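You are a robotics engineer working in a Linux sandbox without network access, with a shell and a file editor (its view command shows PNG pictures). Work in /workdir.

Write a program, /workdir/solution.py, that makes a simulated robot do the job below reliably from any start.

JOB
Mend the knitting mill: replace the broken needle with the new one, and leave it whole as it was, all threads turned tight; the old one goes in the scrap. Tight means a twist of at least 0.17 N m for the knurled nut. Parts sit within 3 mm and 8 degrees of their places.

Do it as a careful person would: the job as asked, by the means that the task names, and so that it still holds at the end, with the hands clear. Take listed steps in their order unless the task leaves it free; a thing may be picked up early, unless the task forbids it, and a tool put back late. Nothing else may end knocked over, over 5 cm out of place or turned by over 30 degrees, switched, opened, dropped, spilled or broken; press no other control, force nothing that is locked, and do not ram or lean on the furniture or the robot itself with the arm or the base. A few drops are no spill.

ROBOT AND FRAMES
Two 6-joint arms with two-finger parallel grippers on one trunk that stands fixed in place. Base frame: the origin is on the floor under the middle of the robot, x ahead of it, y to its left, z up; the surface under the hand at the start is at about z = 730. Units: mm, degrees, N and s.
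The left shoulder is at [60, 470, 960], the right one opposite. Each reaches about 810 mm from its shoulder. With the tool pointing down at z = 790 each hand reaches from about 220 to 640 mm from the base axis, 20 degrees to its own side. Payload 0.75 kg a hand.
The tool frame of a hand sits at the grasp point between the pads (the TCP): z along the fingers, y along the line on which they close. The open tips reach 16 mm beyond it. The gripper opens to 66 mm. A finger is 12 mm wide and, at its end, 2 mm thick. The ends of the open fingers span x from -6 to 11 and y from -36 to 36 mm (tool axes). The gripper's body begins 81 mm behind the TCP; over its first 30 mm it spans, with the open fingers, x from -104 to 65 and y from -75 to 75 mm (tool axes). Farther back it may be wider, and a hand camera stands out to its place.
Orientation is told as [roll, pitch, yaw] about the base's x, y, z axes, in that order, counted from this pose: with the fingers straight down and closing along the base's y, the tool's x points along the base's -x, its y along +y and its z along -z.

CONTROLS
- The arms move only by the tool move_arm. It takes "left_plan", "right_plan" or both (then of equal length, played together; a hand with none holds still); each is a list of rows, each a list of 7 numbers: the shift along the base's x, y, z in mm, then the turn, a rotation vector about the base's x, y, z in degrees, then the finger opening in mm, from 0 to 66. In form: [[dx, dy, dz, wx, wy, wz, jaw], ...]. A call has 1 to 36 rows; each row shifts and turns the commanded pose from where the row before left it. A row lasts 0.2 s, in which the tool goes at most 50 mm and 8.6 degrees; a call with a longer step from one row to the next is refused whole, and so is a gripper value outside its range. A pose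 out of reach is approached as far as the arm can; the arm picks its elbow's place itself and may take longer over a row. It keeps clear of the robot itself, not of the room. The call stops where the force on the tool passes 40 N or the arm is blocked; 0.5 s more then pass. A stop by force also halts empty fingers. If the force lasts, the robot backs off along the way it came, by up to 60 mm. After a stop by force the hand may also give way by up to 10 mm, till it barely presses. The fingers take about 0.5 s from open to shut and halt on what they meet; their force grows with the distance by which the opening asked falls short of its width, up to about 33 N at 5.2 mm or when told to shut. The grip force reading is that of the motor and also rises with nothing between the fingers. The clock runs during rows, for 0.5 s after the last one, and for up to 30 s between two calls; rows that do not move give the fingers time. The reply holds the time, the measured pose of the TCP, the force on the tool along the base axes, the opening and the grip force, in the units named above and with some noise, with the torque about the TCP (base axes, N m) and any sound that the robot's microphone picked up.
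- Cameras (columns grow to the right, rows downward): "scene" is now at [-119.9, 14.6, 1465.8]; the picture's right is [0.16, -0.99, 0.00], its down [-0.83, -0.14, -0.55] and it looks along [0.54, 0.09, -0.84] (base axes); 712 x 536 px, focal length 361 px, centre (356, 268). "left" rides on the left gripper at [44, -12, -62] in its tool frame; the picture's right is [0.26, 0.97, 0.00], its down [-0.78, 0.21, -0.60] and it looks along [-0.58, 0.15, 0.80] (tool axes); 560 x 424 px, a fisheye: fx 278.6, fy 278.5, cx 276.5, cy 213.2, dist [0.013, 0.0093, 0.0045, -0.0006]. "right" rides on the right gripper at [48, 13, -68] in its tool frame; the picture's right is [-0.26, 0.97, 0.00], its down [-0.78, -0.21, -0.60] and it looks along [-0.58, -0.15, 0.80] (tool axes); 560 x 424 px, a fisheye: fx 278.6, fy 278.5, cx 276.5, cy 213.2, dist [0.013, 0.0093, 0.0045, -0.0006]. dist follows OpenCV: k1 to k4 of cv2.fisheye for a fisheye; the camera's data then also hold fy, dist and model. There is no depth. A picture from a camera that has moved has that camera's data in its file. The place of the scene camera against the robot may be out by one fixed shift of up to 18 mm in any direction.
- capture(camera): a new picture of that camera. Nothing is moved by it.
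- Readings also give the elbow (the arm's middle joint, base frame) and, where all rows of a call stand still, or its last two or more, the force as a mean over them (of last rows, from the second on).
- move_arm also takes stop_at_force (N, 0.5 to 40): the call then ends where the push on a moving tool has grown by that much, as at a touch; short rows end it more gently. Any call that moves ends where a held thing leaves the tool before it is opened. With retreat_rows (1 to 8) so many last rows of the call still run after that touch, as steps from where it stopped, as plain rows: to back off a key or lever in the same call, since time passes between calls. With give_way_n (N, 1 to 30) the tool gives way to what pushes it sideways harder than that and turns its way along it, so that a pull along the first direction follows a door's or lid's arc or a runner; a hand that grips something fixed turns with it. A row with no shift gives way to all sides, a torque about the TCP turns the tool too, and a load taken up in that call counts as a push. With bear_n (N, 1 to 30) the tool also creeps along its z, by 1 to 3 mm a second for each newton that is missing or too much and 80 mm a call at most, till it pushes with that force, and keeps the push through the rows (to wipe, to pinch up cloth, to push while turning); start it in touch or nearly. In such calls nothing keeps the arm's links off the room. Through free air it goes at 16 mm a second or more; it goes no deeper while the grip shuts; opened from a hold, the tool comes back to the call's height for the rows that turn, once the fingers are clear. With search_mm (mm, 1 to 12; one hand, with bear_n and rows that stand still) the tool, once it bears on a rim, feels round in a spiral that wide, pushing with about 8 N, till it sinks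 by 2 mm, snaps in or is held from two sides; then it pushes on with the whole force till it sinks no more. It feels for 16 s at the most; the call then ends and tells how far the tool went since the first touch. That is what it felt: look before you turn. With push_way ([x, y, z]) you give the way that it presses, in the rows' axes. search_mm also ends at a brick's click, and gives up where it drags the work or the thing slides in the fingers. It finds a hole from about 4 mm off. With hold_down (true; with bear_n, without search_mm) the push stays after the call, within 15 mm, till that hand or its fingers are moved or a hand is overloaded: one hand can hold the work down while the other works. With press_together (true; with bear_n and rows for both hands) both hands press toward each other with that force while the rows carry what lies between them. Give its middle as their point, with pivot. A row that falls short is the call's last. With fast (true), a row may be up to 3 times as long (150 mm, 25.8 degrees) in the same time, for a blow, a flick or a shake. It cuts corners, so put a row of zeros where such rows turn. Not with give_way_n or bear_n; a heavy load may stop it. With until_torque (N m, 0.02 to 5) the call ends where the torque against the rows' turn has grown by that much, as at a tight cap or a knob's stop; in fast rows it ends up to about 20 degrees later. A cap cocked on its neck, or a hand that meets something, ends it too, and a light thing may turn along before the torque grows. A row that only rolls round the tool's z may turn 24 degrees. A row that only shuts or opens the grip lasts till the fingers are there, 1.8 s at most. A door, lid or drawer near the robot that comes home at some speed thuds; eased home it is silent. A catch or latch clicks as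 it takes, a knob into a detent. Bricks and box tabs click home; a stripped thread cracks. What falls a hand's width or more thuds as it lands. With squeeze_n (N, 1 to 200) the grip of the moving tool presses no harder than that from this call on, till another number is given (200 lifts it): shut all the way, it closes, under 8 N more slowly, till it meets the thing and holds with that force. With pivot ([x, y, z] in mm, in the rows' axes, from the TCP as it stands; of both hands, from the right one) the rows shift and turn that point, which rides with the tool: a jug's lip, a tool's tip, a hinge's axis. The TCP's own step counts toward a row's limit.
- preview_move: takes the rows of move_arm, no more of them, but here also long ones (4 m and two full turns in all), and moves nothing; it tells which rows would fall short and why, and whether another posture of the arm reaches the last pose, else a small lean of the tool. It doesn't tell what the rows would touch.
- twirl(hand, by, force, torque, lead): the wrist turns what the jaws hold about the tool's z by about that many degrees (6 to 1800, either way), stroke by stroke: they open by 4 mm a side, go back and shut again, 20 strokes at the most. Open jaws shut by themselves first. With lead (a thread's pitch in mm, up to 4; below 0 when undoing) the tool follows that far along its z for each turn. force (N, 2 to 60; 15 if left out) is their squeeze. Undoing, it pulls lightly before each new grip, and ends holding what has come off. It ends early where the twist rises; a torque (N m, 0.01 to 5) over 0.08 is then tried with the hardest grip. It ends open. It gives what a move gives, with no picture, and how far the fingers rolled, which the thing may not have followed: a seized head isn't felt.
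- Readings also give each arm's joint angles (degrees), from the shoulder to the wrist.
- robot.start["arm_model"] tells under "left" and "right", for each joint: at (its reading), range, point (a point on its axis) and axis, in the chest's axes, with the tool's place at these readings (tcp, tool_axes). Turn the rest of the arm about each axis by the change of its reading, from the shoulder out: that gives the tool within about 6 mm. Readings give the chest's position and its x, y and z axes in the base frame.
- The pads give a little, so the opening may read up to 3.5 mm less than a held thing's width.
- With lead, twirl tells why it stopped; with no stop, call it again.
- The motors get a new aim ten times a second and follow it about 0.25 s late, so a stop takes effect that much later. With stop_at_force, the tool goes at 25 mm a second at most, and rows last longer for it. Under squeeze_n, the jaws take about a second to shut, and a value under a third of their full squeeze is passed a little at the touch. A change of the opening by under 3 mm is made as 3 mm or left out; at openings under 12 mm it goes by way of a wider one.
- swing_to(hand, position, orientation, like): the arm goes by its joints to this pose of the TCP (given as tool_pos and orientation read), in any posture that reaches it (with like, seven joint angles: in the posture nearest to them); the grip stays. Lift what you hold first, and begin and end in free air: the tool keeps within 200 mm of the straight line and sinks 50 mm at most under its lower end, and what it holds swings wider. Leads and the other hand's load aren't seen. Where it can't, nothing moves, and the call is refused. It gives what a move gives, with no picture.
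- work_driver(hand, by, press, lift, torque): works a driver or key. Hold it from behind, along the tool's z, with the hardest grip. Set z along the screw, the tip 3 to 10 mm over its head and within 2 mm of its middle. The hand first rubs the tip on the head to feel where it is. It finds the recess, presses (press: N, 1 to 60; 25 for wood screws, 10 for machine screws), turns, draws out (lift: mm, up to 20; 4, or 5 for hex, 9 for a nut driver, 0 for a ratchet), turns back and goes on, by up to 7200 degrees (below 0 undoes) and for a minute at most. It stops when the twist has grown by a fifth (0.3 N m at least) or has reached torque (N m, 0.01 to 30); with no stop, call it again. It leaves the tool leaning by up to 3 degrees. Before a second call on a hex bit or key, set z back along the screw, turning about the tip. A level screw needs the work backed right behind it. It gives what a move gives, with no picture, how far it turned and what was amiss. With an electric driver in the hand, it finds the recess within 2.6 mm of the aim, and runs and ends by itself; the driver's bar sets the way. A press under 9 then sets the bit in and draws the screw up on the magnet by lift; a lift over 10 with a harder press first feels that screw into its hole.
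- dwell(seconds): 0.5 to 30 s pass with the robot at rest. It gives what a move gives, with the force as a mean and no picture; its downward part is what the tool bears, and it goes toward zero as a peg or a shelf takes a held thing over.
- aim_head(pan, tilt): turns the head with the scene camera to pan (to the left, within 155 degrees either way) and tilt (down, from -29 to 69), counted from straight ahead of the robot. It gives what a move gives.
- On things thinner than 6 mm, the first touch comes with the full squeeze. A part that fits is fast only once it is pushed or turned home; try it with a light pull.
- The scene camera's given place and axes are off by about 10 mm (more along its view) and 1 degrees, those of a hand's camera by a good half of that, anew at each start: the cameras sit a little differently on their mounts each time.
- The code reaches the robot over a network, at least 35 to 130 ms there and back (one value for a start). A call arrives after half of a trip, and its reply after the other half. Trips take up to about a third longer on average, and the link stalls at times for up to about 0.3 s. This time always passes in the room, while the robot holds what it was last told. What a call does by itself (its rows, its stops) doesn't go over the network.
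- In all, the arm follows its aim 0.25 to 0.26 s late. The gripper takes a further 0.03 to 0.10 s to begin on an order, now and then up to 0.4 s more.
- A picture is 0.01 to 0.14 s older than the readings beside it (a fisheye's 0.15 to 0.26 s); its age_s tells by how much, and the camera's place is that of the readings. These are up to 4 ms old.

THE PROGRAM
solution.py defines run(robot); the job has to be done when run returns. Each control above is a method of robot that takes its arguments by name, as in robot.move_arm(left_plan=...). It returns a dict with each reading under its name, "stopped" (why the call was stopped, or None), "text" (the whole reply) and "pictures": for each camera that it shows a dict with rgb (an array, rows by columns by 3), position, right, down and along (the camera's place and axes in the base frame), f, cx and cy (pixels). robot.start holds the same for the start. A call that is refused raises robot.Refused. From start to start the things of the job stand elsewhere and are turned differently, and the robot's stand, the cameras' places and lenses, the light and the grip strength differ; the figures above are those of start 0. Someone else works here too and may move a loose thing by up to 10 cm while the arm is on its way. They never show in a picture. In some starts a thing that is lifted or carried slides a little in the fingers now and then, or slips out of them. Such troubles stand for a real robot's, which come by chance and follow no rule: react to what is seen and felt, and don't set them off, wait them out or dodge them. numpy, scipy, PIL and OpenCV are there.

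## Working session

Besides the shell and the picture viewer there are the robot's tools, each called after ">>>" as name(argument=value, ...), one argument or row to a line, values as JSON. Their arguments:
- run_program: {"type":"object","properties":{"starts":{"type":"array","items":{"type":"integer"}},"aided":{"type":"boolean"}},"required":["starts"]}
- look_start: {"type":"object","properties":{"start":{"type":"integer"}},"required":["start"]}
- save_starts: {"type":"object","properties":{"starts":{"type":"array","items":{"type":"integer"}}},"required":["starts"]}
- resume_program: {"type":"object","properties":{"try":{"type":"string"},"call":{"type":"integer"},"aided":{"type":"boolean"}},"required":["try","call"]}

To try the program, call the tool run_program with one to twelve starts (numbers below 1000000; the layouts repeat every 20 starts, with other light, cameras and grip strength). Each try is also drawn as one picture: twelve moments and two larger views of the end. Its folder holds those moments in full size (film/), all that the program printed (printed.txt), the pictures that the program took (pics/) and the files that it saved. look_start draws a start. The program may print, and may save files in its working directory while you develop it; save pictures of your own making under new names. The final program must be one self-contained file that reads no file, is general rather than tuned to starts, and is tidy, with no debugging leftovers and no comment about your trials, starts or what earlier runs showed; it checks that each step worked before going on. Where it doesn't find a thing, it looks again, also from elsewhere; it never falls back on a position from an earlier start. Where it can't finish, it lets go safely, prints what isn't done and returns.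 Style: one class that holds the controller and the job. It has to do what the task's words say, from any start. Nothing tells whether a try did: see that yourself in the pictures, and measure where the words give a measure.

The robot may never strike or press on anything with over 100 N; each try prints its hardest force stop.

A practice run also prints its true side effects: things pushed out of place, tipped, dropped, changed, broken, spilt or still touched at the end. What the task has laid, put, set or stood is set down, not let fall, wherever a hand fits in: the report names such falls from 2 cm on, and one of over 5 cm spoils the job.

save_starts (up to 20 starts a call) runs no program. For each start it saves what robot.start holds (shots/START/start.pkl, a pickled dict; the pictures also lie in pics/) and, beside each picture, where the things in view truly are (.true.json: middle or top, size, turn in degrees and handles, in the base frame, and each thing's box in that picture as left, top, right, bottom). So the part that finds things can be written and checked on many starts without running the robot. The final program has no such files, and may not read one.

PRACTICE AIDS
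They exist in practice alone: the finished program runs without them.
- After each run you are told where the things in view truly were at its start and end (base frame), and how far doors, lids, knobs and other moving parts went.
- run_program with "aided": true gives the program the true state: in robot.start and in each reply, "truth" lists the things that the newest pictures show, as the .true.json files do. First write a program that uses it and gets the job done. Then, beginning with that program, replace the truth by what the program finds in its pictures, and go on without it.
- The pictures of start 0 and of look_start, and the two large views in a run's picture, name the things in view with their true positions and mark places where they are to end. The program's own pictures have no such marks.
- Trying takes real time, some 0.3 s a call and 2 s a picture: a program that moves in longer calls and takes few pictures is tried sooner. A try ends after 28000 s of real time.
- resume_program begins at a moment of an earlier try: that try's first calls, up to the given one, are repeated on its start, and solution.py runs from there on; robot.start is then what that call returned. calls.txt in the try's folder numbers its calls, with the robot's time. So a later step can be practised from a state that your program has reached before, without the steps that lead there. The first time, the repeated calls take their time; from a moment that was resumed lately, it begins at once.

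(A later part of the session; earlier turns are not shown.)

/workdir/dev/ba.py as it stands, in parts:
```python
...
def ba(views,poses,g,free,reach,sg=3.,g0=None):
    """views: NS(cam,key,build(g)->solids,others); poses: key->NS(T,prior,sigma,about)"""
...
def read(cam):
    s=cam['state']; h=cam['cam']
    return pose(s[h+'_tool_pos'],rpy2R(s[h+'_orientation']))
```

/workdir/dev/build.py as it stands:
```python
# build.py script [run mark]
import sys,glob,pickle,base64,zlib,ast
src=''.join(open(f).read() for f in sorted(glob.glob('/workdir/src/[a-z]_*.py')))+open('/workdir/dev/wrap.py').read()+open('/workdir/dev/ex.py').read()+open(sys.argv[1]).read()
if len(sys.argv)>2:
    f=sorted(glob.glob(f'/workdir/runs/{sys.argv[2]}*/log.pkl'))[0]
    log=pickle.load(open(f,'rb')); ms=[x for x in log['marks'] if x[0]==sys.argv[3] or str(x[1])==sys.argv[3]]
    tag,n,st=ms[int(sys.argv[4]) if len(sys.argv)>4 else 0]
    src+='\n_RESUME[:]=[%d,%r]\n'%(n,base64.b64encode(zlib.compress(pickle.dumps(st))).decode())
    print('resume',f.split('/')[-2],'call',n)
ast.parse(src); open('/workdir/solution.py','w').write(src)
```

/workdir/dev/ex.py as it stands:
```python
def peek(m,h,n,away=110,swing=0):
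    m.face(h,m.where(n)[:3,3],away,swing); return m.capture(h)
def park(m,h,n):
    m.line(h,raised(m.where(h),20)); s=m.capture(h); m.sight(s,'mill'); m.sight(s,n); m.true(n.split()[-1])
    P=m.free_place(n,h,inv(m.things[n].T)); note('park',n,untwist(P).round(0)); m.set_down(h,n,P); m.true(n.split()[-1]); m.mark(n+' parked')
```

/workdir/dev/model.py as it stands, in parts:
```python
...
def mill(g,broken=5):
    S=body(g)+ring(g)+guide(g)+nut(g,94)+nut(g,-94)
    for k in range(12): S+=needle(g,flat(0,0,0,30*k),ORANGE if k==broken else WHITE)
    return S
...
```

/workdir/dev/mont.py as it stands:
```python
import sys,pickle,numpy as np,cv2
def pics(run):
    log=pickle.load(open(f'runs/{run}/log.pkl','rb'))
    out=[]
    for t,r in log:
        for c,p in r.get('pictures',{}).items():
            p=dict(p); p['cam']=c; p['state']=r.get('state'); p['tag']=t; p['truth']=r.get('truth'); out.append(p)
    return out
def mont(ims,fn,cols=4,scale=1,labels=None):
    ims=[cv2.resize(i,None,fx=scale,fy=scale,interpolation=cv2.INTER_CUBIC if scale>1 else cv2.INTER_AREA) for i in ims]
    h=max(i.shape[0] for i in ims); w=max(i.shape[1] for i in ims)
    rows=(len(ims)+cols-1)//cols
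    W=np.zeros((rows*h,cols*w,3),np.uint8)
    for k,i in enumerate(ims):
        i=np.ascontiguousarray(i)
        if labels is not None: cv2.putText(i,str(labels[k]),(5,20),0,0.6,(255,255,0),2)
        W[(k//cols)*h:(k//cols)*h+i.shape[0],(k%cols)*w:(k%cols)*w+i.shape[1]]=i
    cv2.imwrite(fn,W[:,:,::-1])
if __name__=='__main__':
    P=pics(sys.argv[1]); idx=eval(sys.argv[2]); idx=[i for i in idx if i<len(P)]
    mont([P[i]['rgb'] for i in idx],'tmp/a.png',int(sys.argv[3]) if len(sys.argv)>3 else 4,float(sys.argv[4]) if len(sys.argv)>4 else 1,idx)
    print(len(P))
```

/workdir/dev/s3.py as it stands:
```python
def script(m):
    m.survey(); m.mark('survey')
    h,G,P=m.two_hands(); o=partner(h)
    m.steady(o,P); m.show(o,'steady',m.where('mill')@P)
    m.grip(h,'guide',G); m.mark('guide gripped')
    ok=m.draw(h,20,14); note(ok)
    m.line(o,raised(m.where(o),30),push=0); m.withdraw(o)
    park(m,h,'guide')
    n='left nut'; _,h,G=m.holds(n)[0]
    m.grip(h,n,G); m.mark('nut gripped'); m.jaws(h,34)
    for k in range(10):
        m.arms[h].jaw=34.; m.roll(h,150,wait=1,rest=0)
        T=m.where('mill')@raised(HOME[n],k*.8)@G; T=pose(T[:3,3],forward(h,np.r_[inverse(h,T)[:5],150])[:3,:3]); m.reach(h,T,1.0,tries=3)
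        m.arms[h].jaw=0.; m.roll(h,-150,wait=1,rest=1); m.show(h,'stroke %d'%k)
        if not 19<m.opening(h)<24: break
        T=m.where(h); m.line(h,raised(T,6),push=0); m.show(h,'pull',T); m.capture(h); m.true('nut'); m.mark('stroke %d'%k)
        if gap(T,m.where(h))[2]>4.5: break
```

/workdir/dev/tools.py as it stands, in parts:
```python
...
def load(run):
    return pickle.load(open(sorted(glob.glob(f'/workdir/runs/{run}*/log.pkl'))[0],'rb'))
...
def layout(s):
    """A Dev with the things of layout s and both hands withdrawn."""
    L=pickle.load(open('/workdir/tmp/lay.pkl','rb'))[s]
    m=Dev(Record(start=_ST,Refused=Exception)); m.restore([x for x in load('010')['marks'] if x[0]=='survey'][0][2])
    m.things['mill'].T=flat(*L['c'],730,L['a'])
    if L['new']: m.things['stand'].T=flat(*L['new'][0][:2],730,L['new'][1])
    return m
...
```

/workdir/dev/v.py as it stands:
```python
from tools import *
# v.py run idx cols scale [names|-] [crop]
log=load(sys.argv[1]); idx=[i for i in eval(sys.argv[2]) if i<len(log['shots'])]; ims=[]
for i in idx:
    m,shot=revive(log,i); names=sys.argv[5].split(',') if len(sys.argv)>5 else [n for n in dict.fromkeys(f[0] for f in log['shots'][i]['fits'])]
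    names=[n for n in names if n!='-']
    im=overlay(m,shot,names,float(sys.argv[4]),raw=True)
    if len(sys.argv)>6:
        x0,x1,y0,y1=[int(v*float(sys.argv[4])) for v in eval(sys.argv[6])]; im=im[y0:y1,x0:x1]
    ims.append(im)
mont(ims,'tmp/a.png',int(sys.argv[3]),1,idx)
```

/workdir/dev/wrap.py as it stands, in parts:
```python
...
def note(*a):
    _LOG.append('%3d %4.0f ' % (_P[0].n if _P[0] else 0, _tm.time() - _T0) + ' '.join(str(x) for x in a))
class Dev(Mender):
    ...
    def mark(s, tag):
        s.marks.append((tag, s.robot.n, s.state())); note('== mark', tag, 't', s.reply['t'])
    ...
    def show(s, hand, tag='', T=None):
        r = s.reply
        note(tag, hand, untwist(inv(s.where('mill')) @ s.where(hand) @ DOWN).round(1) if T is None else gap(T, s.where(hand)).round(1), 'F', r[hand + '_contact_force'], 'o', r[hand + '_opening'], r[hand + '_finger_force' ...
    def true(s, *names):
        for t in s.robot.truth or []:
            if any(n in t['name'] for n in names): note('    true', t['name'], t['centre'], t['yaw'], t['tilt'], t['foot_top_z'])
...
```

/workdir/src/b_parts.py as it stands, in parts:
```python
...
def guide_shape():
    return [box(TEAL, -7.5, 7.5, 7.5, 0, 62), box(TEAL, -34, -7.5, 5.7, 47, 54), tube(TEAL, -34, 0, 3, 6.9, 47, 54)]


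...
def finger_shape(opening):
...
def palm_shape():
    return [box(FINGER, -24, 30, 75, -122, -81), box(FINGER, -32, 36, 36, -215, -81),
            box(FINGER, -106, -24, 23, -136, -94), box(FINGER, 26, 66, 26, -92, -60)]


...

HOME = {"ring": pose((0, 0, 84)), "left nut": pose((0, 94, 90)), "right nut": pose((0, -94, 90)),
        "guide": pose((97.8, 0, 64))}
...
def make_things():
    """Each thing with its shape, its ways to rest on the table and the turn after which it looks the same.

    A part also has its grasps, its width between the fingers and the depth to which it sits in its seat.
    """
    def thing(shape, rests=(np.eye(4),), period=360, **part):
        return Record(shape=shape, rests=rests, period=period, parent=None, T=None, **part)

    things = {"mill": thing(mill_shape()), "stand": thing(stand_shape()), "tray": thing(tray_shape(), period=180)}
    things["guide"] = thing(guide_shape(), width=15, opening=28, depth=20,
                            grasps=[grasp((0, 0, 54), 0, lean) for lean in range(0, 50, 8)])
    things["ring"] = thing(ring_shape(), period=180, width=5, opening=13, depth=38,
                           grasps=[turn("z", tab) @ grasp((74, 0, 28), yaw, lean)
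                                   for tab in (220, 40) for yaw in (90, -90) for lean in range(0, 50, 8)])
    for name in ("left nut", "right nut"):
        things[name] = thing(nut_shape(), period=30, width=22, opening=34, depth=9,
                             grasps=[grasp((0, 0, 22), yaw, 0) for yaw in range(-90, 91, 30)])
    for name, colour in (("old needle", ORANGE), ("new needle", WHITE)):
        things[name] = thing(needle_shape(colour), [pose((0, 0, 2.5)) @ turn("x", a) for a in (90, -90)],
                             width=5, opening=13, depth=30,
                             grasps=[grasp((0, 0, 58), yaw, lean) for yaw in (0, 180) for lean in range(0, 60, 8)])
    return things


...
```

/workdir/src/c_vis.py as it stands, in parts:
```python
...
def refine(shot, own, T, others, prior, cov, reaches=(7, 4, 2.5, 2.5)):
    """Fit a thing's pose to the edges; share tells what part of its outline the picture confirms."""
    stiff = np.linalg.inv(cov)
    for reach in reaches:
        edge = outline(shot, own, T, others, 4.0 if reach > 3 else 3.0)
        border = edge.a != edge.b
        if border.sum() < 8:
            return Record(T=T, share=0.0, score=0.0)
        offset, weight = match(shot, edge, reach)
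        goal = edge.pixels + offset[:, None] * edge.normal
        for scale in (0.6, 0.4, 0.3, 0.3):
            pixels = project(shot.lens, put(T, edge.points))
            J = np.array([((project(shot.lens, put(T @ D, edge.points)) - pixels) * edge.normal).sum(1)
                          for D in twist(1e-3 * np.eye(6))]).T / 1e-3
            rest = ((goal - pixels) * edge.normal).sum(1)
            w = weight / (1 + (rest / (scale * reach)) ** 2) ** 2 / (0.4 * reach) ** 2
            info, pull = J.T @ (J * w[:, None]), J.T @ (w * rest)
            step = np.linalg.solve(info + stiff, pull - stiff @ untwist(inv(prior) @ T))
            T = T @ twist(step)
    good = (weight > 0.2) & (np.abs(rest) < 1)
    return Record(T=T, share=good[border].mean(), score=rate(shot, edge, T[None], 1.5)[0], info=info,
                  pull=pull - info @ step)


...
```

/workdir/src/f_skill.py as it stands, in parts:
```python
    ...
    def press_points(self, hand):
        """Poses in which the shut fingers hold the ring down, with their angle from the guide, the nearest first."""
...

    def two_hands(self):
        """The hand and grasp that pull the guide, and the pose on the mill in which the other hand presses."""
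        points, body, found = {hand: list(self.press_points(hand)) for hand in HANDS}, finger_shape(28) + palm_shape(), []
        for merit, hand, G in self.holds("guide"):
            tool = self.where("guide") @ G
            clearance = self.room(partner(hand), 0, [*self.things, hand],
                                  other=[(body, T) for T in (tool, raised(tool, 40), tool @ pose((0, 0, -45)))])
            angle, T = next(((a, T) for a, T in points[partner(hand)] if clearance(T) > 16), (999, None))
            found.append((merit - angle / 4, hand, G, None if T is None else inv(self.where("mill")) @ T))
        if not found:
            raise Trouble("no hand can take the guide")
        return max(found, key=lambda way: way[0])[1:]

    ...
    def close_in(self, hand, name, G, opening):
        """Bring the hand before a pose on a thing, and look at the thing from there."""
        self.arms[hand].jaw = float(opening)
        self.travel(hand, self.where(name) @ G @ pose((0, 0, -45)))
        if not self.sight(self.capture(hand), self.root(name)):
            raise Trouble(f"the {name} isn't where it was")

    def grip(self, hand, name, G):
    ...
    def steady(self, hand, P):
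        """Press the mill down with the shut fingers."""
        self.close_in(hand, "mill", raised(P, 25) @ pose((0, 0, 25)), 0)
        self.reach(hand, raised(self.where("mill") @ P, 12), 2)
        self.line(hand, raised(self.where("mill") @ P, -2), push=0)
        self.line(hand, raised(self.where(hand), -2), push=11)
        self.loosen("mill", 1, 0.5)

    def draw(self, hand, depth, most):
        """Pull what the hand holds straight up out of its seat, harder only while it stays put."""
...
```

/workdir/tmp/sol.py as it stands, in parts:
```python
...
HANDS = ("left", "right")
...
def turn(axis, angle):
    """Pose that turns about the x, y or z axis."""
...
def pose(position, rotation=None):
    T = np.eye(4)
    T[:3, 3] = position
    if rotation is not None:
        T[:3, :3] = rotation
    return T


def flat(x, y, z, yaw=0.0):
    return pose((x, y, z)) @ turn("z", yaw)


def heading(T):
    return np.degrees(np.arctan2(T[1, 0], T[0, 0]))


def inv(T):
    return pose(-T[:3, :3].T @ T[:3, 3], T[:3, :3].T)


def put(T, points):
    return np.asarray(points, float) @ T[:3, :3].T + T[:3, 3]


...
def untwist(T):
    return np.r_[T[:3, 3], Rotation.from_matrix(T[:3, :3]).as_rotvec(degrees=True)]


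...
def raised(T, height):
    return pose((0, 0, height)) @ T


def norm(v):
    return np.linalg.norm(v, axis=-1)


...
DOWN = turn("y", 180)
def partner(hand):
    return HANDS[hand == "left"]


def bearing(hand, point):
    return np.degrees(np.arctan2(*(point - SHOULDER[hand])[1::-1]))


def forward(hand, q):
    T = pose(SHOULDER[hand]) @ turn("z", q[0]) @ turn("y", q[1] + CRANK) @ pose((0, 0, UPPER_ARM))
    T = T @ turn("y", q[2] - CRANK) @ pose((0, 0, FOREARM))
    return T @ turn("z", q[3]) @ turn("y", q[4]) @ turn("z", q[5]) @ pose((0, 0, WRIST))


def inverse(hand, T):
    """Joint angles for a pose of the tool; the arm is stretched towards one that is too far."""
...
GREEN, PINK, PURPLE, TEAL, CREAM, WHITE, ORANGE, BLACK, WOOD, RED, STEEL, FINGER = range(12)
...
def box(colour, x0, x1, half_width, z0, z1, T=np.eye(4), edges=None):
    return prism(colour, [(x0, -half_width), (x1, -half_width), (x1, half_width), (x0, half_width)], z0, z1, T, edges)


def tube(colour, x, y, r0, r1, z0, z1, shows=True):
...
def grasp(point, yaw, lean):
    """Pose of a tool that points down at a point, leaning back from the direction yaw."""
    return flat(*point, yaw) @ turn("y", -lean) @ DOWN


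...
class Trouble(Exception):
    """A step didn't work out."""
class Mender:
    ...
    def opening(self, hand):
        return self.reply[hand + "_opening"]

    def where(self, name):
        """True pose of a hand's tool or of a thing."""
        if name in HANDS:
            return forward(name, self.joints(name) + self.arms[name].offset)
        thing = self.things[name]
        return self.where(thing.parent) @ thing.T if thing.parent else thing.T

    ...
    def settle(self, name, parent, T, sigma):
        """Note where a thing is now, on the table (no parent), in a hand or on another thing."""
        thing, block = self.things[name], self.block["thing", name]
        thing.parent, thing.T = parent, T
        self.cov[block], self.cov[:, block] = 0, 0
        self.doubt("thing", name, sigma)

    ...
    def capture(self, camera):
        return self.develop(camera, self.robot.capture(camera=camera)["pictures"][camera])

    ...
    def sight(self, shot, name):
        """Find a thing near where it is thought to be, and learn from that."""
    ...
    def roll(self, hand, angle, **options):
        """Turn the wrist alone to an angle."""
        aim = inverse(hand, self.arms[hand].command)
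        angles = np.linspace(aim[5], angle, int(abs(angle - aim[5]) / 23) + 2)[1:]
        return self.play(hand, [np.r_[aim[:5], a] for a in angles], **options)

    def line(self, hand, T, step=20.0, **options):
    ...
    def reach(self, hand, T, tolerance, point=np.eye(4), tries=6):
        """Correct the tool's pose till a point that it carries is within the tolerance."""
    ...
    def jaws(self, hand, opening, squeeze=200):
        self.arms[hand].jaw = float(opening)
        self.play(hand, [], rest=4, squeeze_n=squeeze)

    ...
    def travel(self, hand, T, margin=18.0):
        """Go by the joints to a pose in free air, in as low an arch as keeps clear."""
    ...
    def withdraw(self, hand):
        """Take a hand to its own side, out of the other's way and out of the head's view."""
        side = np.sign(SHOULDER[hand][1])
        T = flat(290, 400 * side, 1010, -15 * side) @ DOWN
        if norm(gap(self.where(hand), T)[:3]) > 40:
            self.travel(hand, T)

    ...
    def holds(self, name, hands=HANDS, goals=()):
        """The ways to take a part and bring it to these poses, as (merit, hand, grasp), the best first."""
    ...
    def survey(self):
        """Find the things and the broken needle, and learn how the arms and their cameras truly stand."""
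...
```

View /workdir/tmp/b.png

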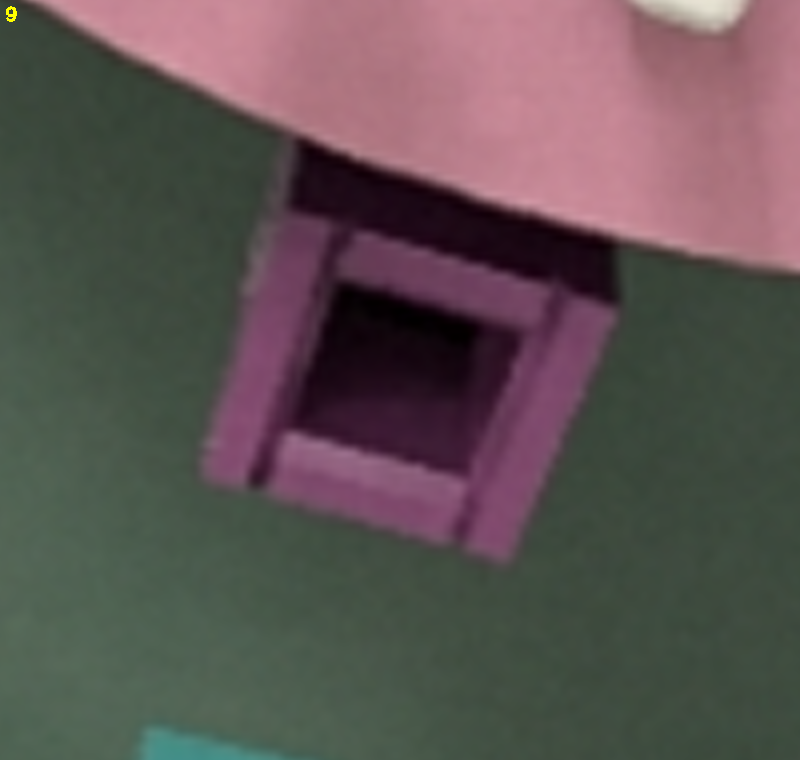

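```bash
cd /workdir && python - <<'E'
import sys; sys.path.insert(0,'dev')
from tools import *
L=pickle.load(open('tmp/lay.pkl','rb'))
for s in range(20): print(s,L[s])
print(open('dev/ba.py').read())
print(json.load(open('shots/0/pics/000_scene.true.json')).keys() if isinstance(json.load(open('shots/0/pics/000_scene.true.json')),dict) else 'list')
E
```

```text
0 {'c': array([315.,  19.]), 'a': -5.0, 'k': -1, 'new': ([473.0, -269.0, 774.0], -82.0)}
1 {'c': array([339.,  53.]), 'a': -18.0, 'k': -1, 'new': ([475.0, -201.0, 774.0], -118.0)}
2 {'c': array([285., -89.]), 'a': 51.0, 'k': -1, 'new': ([507.0, -274.0, 774.0], -101.0)}
3 {'c': array([296., -41.]), 'a': 38.0, 'k': -1, 'new': ([516.0, -87.0, 774.0], -77.0)}
4 {'c': array([ 320., -155.]), 'a': 22.0, 'k': -1, 'new': ([513.0, -205.0, 774.0], -101.0)}
5 {'c': array([307., -34.]), 'a': -7.0, 'k': -1, 'new': ([482.0, -296.0, 774.0], -83.0)}
6 {'c': array([377., -39.]), 'a': 9.0, 'k': -1, 'new': ([520.0, -250.0, 774.0], -87.0)}
7 {'c': array([368., -78.]), 'a': 5.0, 'k': -1, 'new': ([478.0, -306.0, 774.0], -95.0)}
8 {'c': array([327.,   9.]), 'a': 27.0, 'k': -1, 'new': ([453.0, -194.0, 774.0], -89.0)}
9 {'c': array([387.,  -7.]), 'a': 15.0, 'k': -1, 'new': ([477.0, -222.0, 774.0], -79.0)}
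10 {'c': array([387.,   7.]), 'a': -10.0, 'k': -1, 'new': ([524.0, -211.0, 774.0], -85.0)}
11 {'c': array([300., -32.]), 'a': 23.0, 'k': -1, 'new': ([488.0, -229.0, 774.0], -91.0)}
12 {'c': array([314.,  43.]), 'a': 1.0, 'k': -1, 'new': ([447.0, -171.0, 774.0], -80.0)}
13 {'c': array([309.,  84.]), 'a': -3.0, 'k': -1, 'new': ([525.0, -206.0, 774.0], -95.0)}
14 {'c': array([300.,  32.]), 'a': 23.0, 'k': -1, 'new': ([520.0, -283.0, 774.0], -94.0)}
15 {'c': array([325., -50.]), 'a': -23.0, 'k': -1, 'new': ([484.0, -265.0, 774.0], -106.0)}
16 {'c': array([312., -37.]), 'a': 7.0, 'k': -1, 'new': ([505.0, -306.0, 774.0], -108.0)}
17 {'c': array([ 320., -269.]), 'a': 6.0, 'k': -1, 'new': ([527.0, -314.0, 774.0], -92.0)}
18 {'c': array([290., -34.]), 'a': 37.0, 'k': -1, 'new': ([532.0, -215.0, 774.0], -79.0)}
19 {'c': array([389.,  90.]), 'a': -28.0, 'k': -1, 'new': ([494.0, -178.0, 774.0], -91.0)}
import sys; sys.path.insert(0,'dev')
from mont import *; from model import *; from base import rpy2R
np.set_printoptions(precision=2,suppress=True,linewidth=200)
def mount(cam):
    s=cam['state']; h=cam['cam']
    return inv(pose(s[h+'_tool_pos'],rpy2R(s[h+'_orientation'])))@campose(cam)
def opening(cam): return cam['state'][cam['cam']+'_opening']
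def ba(views,poses,g,free,reach,sg=3.,g0=None):
    """views: NS(cam,key,build(g)->solids,others); poses: key->NS(T,prior,sigma,about)"""
    keys=list(poses); n=len(free); N=n+6*len(keys); rows=[]
    for v in views:
        T=poses[v.key].T; S=v.build(g); e=outline(v.cam,[(S,T)]+v.others,0,3.5)
        if len(e.P)<5: continue
        off,w=match(v.cam,e,reach,getattr(v,'tint',0)); J,uv=jacobian(v.cam,T,e,poses[v.key].about); Jg=np.zeros((len(off),n)); eye=inv(T)[:3,3]
        for k,name in enumerate(free):
            P2=edge_points(v.build({**g,name:g[name]+1e-2}),eye,1,e.plan)[0][e.idx]
            Jg[:,k]=((project(v.cam,put(T,P2))-uv)*e.n).sum(1)/1e-2
        i=n+6*keys.index(v.key); rows.append((np.r_[np.arange(n),i+np.arange(6)],np.c_[Jg,J],off,w))
    d=np.zeros(N)
    for it in range(4):
        H=np.zeros((N,N)); b=np.zeros(N); H[:n,:n]=np.eye(n)/sg**2
        if g0: b[:n]=[(g0[k]-g[k])/sg**2 for k in free]
        for j,k in enumerate(keys):
            p=poses[k]; s=slice(n+6*j,n+6*j+6); W=np.diag(1/np.array(p.sigma,float)**2); H[s,s]+=W; b[s]-=W@untwist(inv(p.prior@p.about)@p.T@p.about)
        allr=[]
        for i,J,r,w in rows:
            rr=r-J@d[i]; ww=w/(1+(rr/(reach*0.4))**2)**2; H[np.ix_(i,i)]+=J.T@(J*ww[:,None]); b[i]+=J.T@(ww*r); allr.append(rr[w>0.3])
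        d=np.linalg.solve(H,b)
    for k,name in enumerate(free): g[name]=round(float(g[name]+d[k]),2)
    for j,k in enumerate(keys): p=poses[k]; p.T=p.T@p.about@twist(d[n+6*j:n+6*j+6])@inv(p.about)
    allr=np.concatenate(allr); print('reach',reach,'n',len(allr),'median',np.median(np.abs(allr)).round(3))
    return dict(zip(free,np.sqrt(np.diag(np.linalg.inv(H)))[:n].round(2).tolist()))
def handeye(cams):
    cam=cams[0]; X=mount(cam); T=inv(X); L=colour_maps(cam)
    for gr,gap in ((grid((12,1.5),(12,1.5),(27,3)),5),(grid((2,.5),(2,.5),(4,1)),2.5)):
        e=outline(cam,[(fingers(FG,opening(cam)),T)],0); Ts=twists(np.c_[gr,0*gr])@T; s=rate(cam,L,e,Ts,gap); T=Ts[s.argmax()]
    poses={0:NS(T=T,prior=inv(X),sigma=[4,4,8,.5,.5,.5],about=X)}
    for r in(6,4,2.5,2.5): ba([NS(cam=c,key=0,build=lambda g,o=opening(c):fingers(g,o),others=[]) for c in cams],poses,dict(FG),[],r)
    return inv(poses[0].T)
def read(cam):
    s=cam['state']; h=cam['cam']
    return pose(s[h+'_tool_pos'],rpy2R(s[h+'_orientation']))

dict_keys(['time_s', 'things'])
```

```bash
cd /workdir && cat > dev/lay2.py <<'E'
import sys; sys.path.insert(0,'dev')
from tools import *
L=pickle.load(open('tmp/lay.pkl','rb'))
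for s in range(20):
    st=pickle.load(open(f'shots/{s}/start.pkl','rb')); th={}
    for f in glob.glob(f'shots/{s}/pics/*.true.json'):
        for t in json.load(open(f))['things']:
            th.setdefault(t['name'],[]).append(t)
    if s==0: print({k:len(v) for k,v in th.items()})
    print(s,[(k,v[0]['centre'],v[0].get('yaw')) for k,v in th.items() if 'broken' in k or 'scrap' in k or 'tray' in k or 'goal' in k])
E
python dev/lay2.py
```

```text
{'knitting mill': 3, 'needle': 36, 'needle ring': 3, 'yarn guide': 3, 'knurled nut': 3}
0 []
1 []
2 []
3 []
4 []
5 []
6 []
7 []
8 []
9 []
10 []
11 []
12 []
13 []
14 []
15 []
16 []
17 []
18 []
19 []
```

```bash
cd /workdir && cat > dev/t12.py <<'E'
import sys; sys.path.insert(0,'dev')
from tools import *
def desc(G):
    return 'yaw %d lean %d'%(round(np.degrees(np.arctan2(-G[0,1],G[1,1]))),round(np.degrees(np.arcsin(G[2,0]))))
for s in range(20):
    m=layout(s); out=[]
    for kind in ('y','x'):
        m.things['guide'].grasps=[grasp((0,0,54),yaw,lean) for yaw in (0,180) for lean in range(-40,50,8)] if kind=='y' else [grasp((0,0,57),yaw,lean)@pose((-3,0,-13)) for yaw in (90,-90) for lean in range(-40,50,8)]
        best=[]
        for a in (90,-90,180):
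            w=m.holds('guide',goals=[m.where('guide')@turn('z',a)])
            if w: best.append((round(w[0][0]),a,w[0][1],desc(w[0][2])))
        out.append(max(best) if best else None)
    print(s,out)
E
python dev/t12.py
```

```text
0 [(64, -90, 'left', 'yaw 0 lean -24'), (65, 90, 'left', 'yaw -90 lean -24')]
1 [(61, -90, 'left', 'yaw 0 lean -24'), (62, 90, 'left', 'yaw -90 lean -24')]
2 [(67, 90, 'right', 'yaw 0 lean -8'), (65, 180, 'right', 'yaw 90 lean 0')]
3 [(62, 180, 'left', 'yaw 180 lean 0'), (65, 90, 'left', 'yaw -90 lean 0')]
4 [(68, 90, 'right', 'yaw 0 lean 0'), (67, 180, 'right', 'yaw 90 lean 0')]
5 [(66, 90, 'right', 'yaw 0 lean -8'), (68, -90, 'right', 'yaw 90 lean -8')]
6 [(56, 90, 'right', 'yaw 0 lean -32'), (58, -90, 'right', 'yaw 90 lean -32')]
7 [(65, 90, 'right', 'yaw 0 lean -24'), (65, -90, 'right', 'yaw 90 lean -16')]
8 [(63, 180, 'left', 'yaw 0 lean 0'), (67, 90, 'left', 'yaw -90 lean -8')]
9 [(49, -90, 'left', 'yaw 0 lean -32'), (51, 90, 'left', 'yaw -90 lean -32')]
10 [(49, 90, 'right', 'yaw 0 lean -32'), (51, -90, 'right', 'yaw 90 lean -32')]
11 [(62, 90, 'right', 'yaw 0 lean -24'), (62, -90, 'right', 'yaw 90 lean -24')]
12 [(66, -90, 'left', 'yaw 0 lean -16'), (67, 90, 'left', 'yaw -90 lean -8')]
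13 [(67, 180, 'left', 'yaw 0 lean 0'), (68, 180, 'left', 'yaw -90 lean 0')]
14 [(67, 180, 'left', 'yaw 0 lean 0'), (68, 90, 'left', 'yaw -90 lean 0')]
15 [(67, 180, 'right', 'yaw 0 lean 0'), (68, 90, 'right', 'yaw 90 lean 0')]
16 [(66, 90, 'right', 'yaw 0 lean -16'), (66, -90, 'right', 'yaw 90 lean -16')]
17 [(68, 90, 'right', 'yaw 0 lean 0'), (67, 180, 'right', 'yaw 90 lean 8')]
18 [(63, 180, 'left', 'yaw 180 lean 0'), (67, 90, 'left', 'yaw -90 lean 0')]
19 [(53, -90, 'left', 'yaw 0 lean -16'), (52, 90, 'left', 'yaw -90 lean -24')]
```

```bash
cd /workdir && python - <<'E'
import re
p='src/b_parts.py'; s=open(p).read()
s=s.replace("""    return [box(TEAL, -7.5, 7.5, 7.5, 0, 62), box(TEAL, -34, -7.5, 5.7, 47, 54), tube(TEAL, -34, 0, 3, 6.9, 47, 54)]""",
"""    return [box(TEAL, -7.5, 7.5, 7.5, 21, 62), box(TEAL, -6, 6, 6, 0, 21), box(TEAL, -34, -7.5, 5.7, 46, 53.5),
            tube(TEAL, -34, 0, 2.7, 6.9, 46, 53.5)]""")
s=s.replace("grasps=[grasp((0, 0, 54), 0, lean) for lean in range(0, 50, 8)])","grasps=[grasp((0, 0, 54), yaw, lean) for yaw in (0, 180) for lean in range(-16, 50, 8)])")
open(p,'w').write(s)
p='src/f_skill.py'; s=open(p).read()
s=s.replace('''    def two_hands(self):
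        """The hand and grasp that pull the guide, and the pose on the mill in which the other hand presses."""
        points, body, found = {hand: list(self.press_points(hand)) for hand in HANDS}, finger_shape(28) + palm_shape(), []
        for merit, hand, G in self.holds("guide"):''','''    def two_hands(self):
        """The hand and grasp that pull the guide, its turned seat and where on the mill the other hand presses."""
        points, body, found = {hand: list(self.press_points(hand)) for hand in HANDS}, finger_shape(28) + palm_shape(), []
        ways = [(*way, HOME["guide"] @ turn("z", a)) for a in (90, -90)
                for way in self.holds("guide", goals=[self.where("guide") @ turn("z", a)])]
        for merit, hand, G, aside in sorted(ways, key=lambda way: -way[0])[:8]:''')
s=s.replace("found.append((merit - angle / 4, hand, G, None if","found.append((merit - angle / 4, hand, G, aside, None if")
s+='''
    def look(self, hand, *names):
        shot = self.capture(hand)
        for name in names:
            if not self.sight(shot, name):
                raise Trouble(f"the {name} isn't where it was")

    def seated(self, name, seat):
        """Pose of a part, counted from its seat on the mill."""
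        return inv(self.where("mill") @ seat) @ self.where(name)

    def sink(self, hand, name, seat, height, most, shift=(0, 0)):
        """Lower a part to a height over its seat, pushing harder only while it stays put."""
        thing, push = self.things[name], 0.0
        now = self.seated(name, seat)[:3, 3]
        while now[2] > height + 1:
            across = shift if now[2] > thing.depth - 3 else 0.7 * now[:2]
            aim = pose((*across, now[2] - min(max(now[2] - height, 4), 7)))
            self.line(hand, self.where("mill") @ seat @ aim @ inv(thing.T), push=push)
            before, now = now, self.seated(name, seat)[:3, 3]
            note('sink', push, untwist(self.seated(name, seat)).round(1), self.reply[hand + '_contact_force'])
            push += 2.0 * (before[2] - now[2] < 1.5)
            if push > most:
                return False
        return True

    def enter(self, hand, name, seat):
        """Lead a part into the mouth of its seat."""
        thing = self.things[name]
        self.travel(hand, self.where("mill") @ raised(seat, thing.depth + 18) @ inv(thing.T))
        self.look(hand, "mill", name)
        for attempt in range(9):
            shift = 0.8 * np.sqrt(max(attempt - 1, 0)) * np.array([np.cos(2.4 * attempt), np.sin(2.4 * attempt)])
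            above = pose((*shift, thing.depth + 4))
            self.line(hand, self.where("mill") @ seat @ above @ inv(thing.T))
            self.look(hand, "mill", name)
            self.reach(hand, self.where("mill") @ seat @ above @ inv(thing.T), 0.9, thing.T)
            note('above', untwist(self.seated(name, seat)).round(1))
            if self.sink(hand, name, seat, thing.depth - 5, 2, shift):
                return
        raise Trouble(f"the {name} won't go into its seat")

    def let_go(self, hand, name, parent, T):
        self.line(hand, self.where(hand), push=0)
        self.jaws(hand, self.things[name].opening)
        self.settle(name, parent, T, np.zeros(6))
        self.line(hand, self.where(hand) @ pose((0, 0, -45)), step=10)
'''
open(p,'w').write(s)
E
cat > dev/s4.py <<'E'
def script(m):
    if not _RESUME: m.survey(); m.mark('survey')
    h,G,aside,P=m.two_hands(); o=partner(h); note(h,heading(aside))
    m.steady(o,P); m.show(o,'steady',m.where('mill')@P)
    m.grip(h,'guide',G); m.mark('guide gripped')
    ok=m.draw(h,20,14); note(ok)
    m.line(o,raised(m.where(o),30),push=0)
    m.line(h,raised(m.where(h),15))
    m.look(h,'mill','guide')
    for sw in (-30,30):
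        m.arms[o].jaw=60.
        T=flat(*put(m.where('guide'),(0,0,25)),bearing(o,m.where('guide')[:3,3])+sw)@turn('y',-35)@DOWN@pose((0,0,-95))
        try: m.travel(o,T); s=m.capture(o); m.sight(s,'mill'); m.sight(s,'guide')
        except Trouble as e: note(e)
    m.withdraw(o); m.mark('guide out')
    m.enter(h,'guide',aside); m.mark('guide in')
    note(m.sink(h,'guide',aside,3,4))
    m.let_go(h,'guide','mill',aside); m.look(h,'mill'); m.true('guide','mill'); m.mark('guide aside')
    n='left nut'; _,h,G=m.holds(n)[0]
    m.close_in(h,n,G,38); m.line(h,m.where(n)@G,step=8)
    for k in range(9):
        m.roll(h,160); m.look(h,'mill'); m.true('nut')
        T=m.where('mill')@raised(HOME[n],min(k*1.1,8))@G; T=pose(T[:3,3],forward(h,np.r_[inverse(h,T)[:5],160])[:3,:3]); m.reach(h,T,1.2,tries=3)
        m.arms[h].jaw=0.; m.roll(h,-160,wait=2,rest=1); m.show(h,'stroke %d'%k)
        if not 19<m.opening(h)<24: break
        m.mark('stroke %d'%k); m.jaws(h,38)
E
python dev/build.py dev/s4.py 022 survey
```

```text
resume 022_start0 call 17
```

>>> resume_program(
  try="022_start0",
  call=17,
  aided=true,
)

```text
start 0: the program ran to its end; ended at 96 s after 25 calls; force stops 0; side effects: mill guide is still touched; picture: runs/023_start0/film.png
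truly, at the start (base frame, mm): knitting mill middle [319.0, 18.0, 779.0], turned -95.0 degrees; needle middle [311.0, -35.0, 816.0], turned -95.0 degrees; needle middle [339.0, -30.0, 816.0], turned -65.0 degrees; needle middle [360.0, -12.0, 816.0], turned -35.0 degrees; needle middle [369.0, 14.0, 816.0], turned -5.0 degrees; needle middle [364.0, 42.0, 816.0], turned 25.0 degrees; needle middle [346.0, 63.0, 816.0], turned 55.0 degrees; needle middle [320.0, 72.0, 816.0], turned 85.0 degrees; needle middle [292.0, 67.0, 816.0], turned 115.0 degrees; needle middle [473.0, -269.0, 774.0], turned -82.0 degrees; needle middle [262.0, 23.0, 816.0], turned 175.0 degrees; needle middle [267.0, -5.0, 816.0], turned -155.0 degrees; needle middle [285.0, -26.0, 816.0], turned -125.0 degrees; needle ring middle [315.0, 19.0, 828.0], turned -95.0 degrees; yarn guide middle [397.0, 12.0, 825.0], turned -95.0 degrees; knurled nut middle [323.0, 112.0, 830.0], turned -95.0 degrees
truly, at the end (base frame, mm): knitting mill middle [319.0, 18.0, 779.0], turned -95.0 degrees; needle middle [311.0, -35.0, 816.0], turned -95.0 degrees; needle middle [338.0, -30.0, 816.0], turned -65.0 degrees; needle middle [360.0, -12.0, 816.0], turned -35.0 degrees; needle middle [369.0, 14.0, 816.0], turned -5.0 degrees; needle middle [364.0, 42.0, 816.0], turned 25.0 degrees; needle middle [346.0, 63.0, 816.0], turned 55.0 degrees; needle middle [320.0, 72.0, 816.0], turned 85.0 degrees; needle middle [293.0, 68.0, 816.0], turned 115.0 degrees; needle middle [473.0, -269.0, 774.0], turned -82.0 degrees; needle middle [262.0, 23.0, 816.0], turned 175.0 degrees; needle middle [267.0, -4.0, 816.0], turned -155.0 degrees; needle middle [285.0, -26.0, 816.0], turned -125.0 degrees; needle ring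 middle [316.0, 19.0, 828.0], turned -95.0 degrees; yarn guide middle [414.0, 29.0, 848.0], turned 176.0 degrees; knurled nut middle [324.0, 112.0, 830.0], turned -95.0 degrees
Traceback (most recent call last):
  File "solution.py", line 1203, in run
    try: script(m)
         ~~~~~~^^^
  File "solution.py", line 1226, in script
    m.enter(h,'guide',aside); m.mark('guide in')
    ~~~~~~~^^^^^^^^^^^^^^^^^
  File "solution.py", line 1062, in enter
    self.look(hand, "mill", name)
    ~~~~~~~~~^^^^^^^^^^^^^^^^^^^^
  File "solution.py", line 1032, in look
    raise Trouble(f"the {name} isn't where it was")
<run_path>.Trouble: the guide isn't where it was
```

```bash
cd /workdir && cat runs/023*/notes.txt | cut -c1-200 | head -30; python dev/v.py 023 "[2,3,4,5,6]" 3 1.15
```

```text
 17   32 left -90.0
 19   39 pic 0 right mill True 0.56 0.5 [ 1.8  1.8  0.3  0.3 -0.6 -0.2]
 22   50 steady right [ 2.3 -0.1  1.4 -0.1 -0.9  0.5] F [-1.7, -1.2, 28.8] o 0.0 23.9 e [ 0.33  2.78  1.2  -2.48 -2.27 -0.59]
 24   76 pic 1 left mill True 0.71 0.75 [-0.4 -1.1 -0.3 -0.1  0.1  0. ]
 29  107 == mark guide gripped t 70.8
 30  113 draw 0 left [ 0.7 -0.1  3.   0.   0.2  0.1] F [6.7, -13.1, -4.7] o 14.8 32.6 e [ 0.02 -2.89 -0.26  0.21 -0.12 -0.06]
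 31  119 draw 2 left [ 0.5 -0.6  6.1  0.4 -0.  -0.2] F [8.8, -18.2, -5.4] o 14.8 33.5 e [ 0.23 -3.49 -0.54  0.77 -0.5  -0.06]
 32  126 draw 4 left [ 5.1 -4.  29.4 -0.6 -1.8 -0.5] F [0.5, -1.2, -6.5] o 14.8 33.0 e [ 0.24 -3.09 -0.6   0.19 -0.13  0.03]
 32  126 True
 35  133 pic 2 left mill True 0.7 0.72 [ 0.3  0.1 -0.   0.   0.  -0. ]
 35  133 pic 2 left guide True 0.67 0.59 [-0.2  0.4  0.2  0.6  1.2 -0.6]
 35  133 the right hand has no clear way
 37  140 pic 3 right mill True 0.73 0.63 [ 0.3 -0.2 -0.3 -0.   0.  -0.2]
 37  140 pic 3 right guide True 0.95 0.94 [-0.8  0.1  0.3  0.1 -0.1  0.1]
 38  146 == mark guide out t 87.9
 40  155 pic 4 left mill True 0.54 0.42 [-0.6  0.1 -0.  -0.   0.1 -0.2]
 40  155 pic 4 left guide True 0.45 0.51 [-0.  -0.1  0.1  0.1  0.  -0. ]
 42  159 pic 5 left mill True 0.56 0.44 [ 0.   0.  -0.1 -0.1  0.  -0.1]
 42  159 pic 5 left guide False 0.49 0.47 [ 0. -0. -0.  0. -0. -0.]
 42  159 Traceback (most recent call last):
  File "solution.py", line 1203, in run
    try: script(m)
         ~~~~~~^^^
  File "solution.py", line 1226, in script
    m.enter(h,'guide',aside); m.mark('guide in')
    ~~~~~~~^^^^^^^^^^^^^^^^^
  File "solution.py", line 1062, in enter
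    self.look(hand, "mill", name)
    ~~~~~~~~~^^^^^^^^^^^^^^^^^^^^
  File "solution.py", line 1032, in look
```

View /workdir/tmp/a.png

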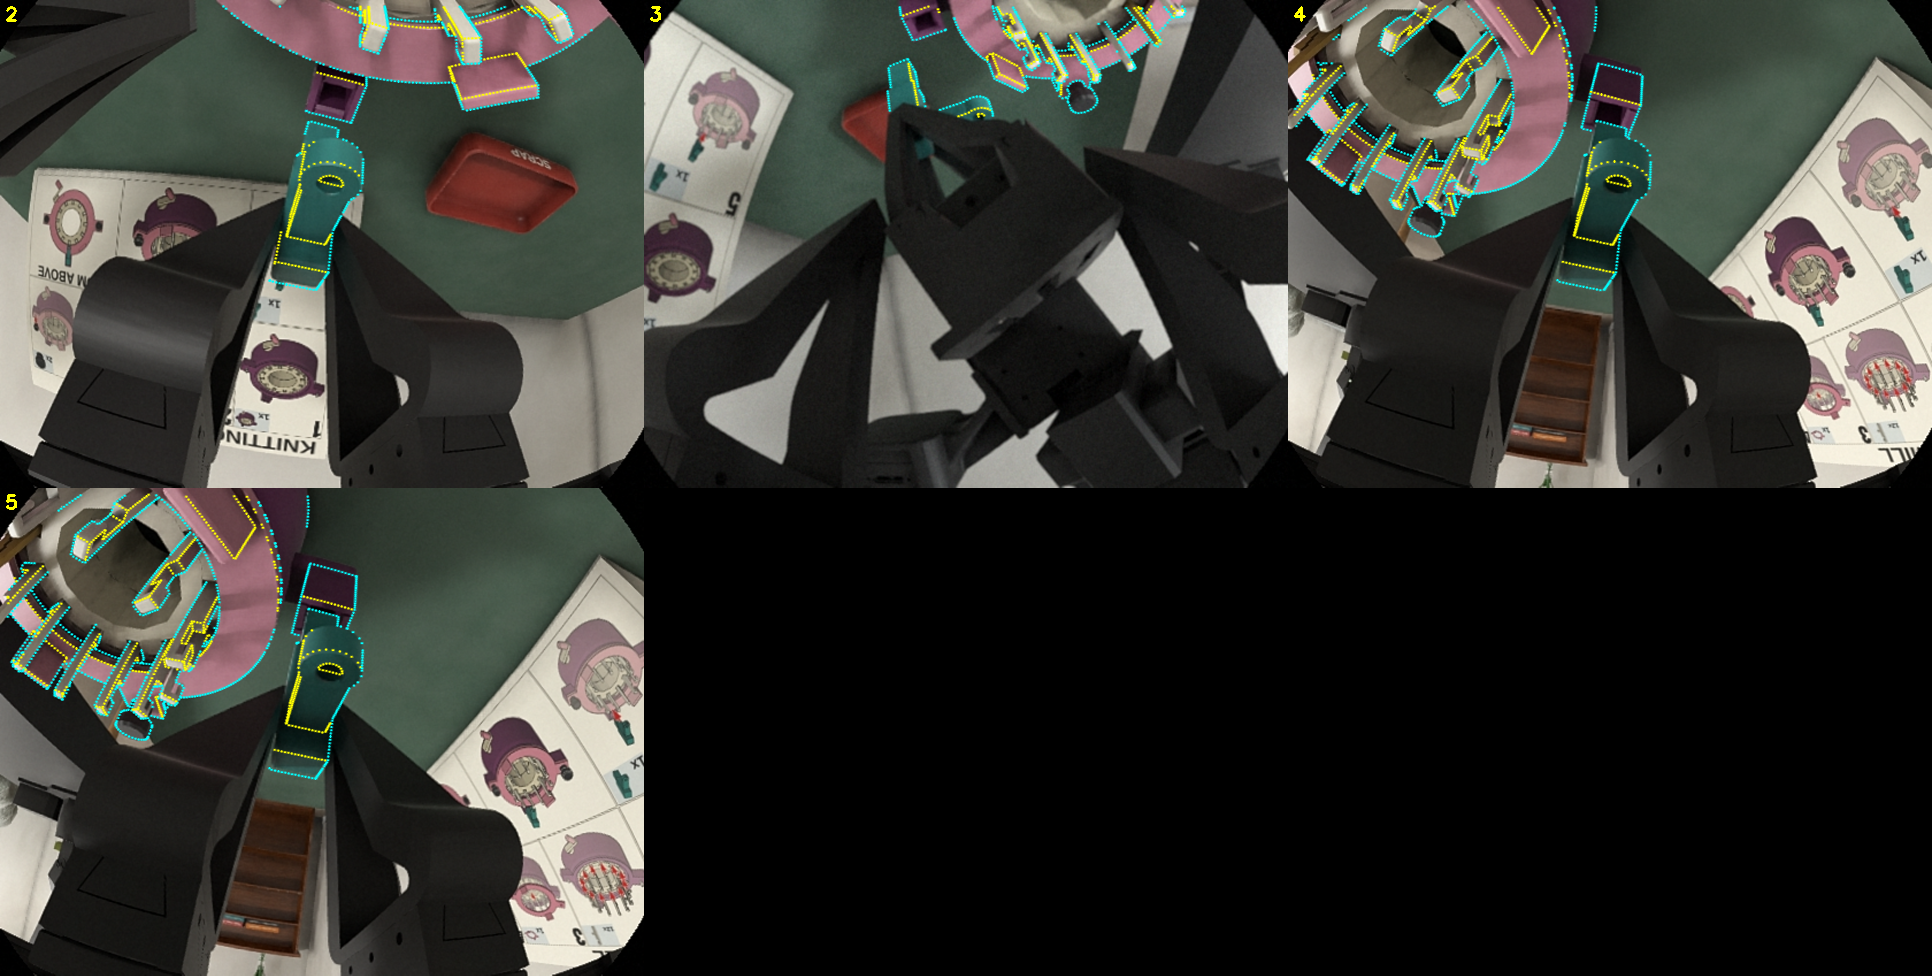

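```bash
cd /workdir && python - <<'E'
p='src/c_vis.py'; s=open(p).read()
s=s.replace("good = (weight > 0.2) & (np.abs(rest) < 1)","good = (weight > 0.2) & (np.abs(rest) < 0.8 + 0.2 * shot.lens[\"f\"] / norm(put(T, edge.points)))")
open(p,'w').write(s)
s=open('dev/s4.py').read()
a=s.index("    if not _RESUME"); b=s.index("    m.enter(")
s=s[:a]+"    h='left'; aside=HOME['guide']@turn('z',-90)\n"+s[b:]
open('dev/s5.py','w').write(s)
E
python dev/build.py dev/s5.py 023 "guide out"
```

```text
resume 023_start0 call 38
```

>>> resume_program(
  try="023_start0",
  call=38,
  aided=true,
)

```text
start 0: the program ran to its end; ended at 226 s after 67 calls; force stops 0; side effects: none; picture: runs/024_start0/film.png
truly, at the start (base frame, mm): knitting mill middle [319.0, 18.0, 779.0], turned -95.0 degrees; needle middle [311.0, -35.0, 816.0], turned -95.0 degrees; needle middle [339.0, -30.0, 816.0], turned -65.0 degrees; needle middle [360.0, -12.0, 816.0], turned -35.0 degrees; needle middle [369.0, 14.0, 816.0], turned -5.0 degrees; needle middle [364.0, 42.0, 816.0], turned 25.0 degrees; needle middle [346.0, 63.0, 816.0], turned 55.0 degrees; needle middle [320.0, 72.0, 816.0], turned 85.0 degrees; needle middle [292.0, 67.0, 816.0], turned 115.0 degrees; needle middle [473.0, -269.0, 774.0], turned -82.0 degrees; needle middle [262.0, 23.0, 816.0], turned 175.0 degrees; needle middle [267.0, -5.0, 816.0], turned -155.0 degrees; needle middle [285.0, -26.0, 816.0], turned -125.0 degrees; needle ring middle [315.0, 19.0, 828.0], turned -95.0 degrees; yarn guide middle [397.0, 12.0, 825.0], turned -95.0 degrees; knurled nut middle [323.0, 112.0, 830.0], turned -95.0 degrees
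truly, at the end (base frame, mm): knitting mill middle [320.0, 20.0, 779.0], turned -94.0 degrees; needle middle [313.0, -33.0, 816.0], turned -94.0 degrees; needle middle [340.0, -28.0, 816.0], turned -64.0 degrees; needle middle [361.0, -10.0, 816.0], turned -34.0 degrees; needle middle [370.0, 17.0, 816.0], turned -4.0 degrees; needle middle [365.0, 44.0, 816.0], turned 26.0 degrees; needle middle [347.0, 65.0, 816.0], turned 56.0 degrees; needle middle [320.0, 74.0, 816.0], turned 86.0 degrees; needle middle [293.0, 69.0, 816.0], turned 116.0 degrees; needle middle [473.0, -269.0, 774.0], turned -82.0 degrees; needle middle [263.0, 24.0, 816.0], turned 176.0 degrees; needle middle [268.0, -3.0, 816.0], turned -154.0 degrees; needle middle [286.0, -24.0, 816.0], turned -124.0 degrees; needle ring middle [316.0, 20.0, 828.0], turned -94.0 degrees; yarn guide middle [416.0, 30.0, 826.0], turned 175.0 degrees; knurled nut middle [323.0, 114.0, 836.0], turned -101.0 degrees
```

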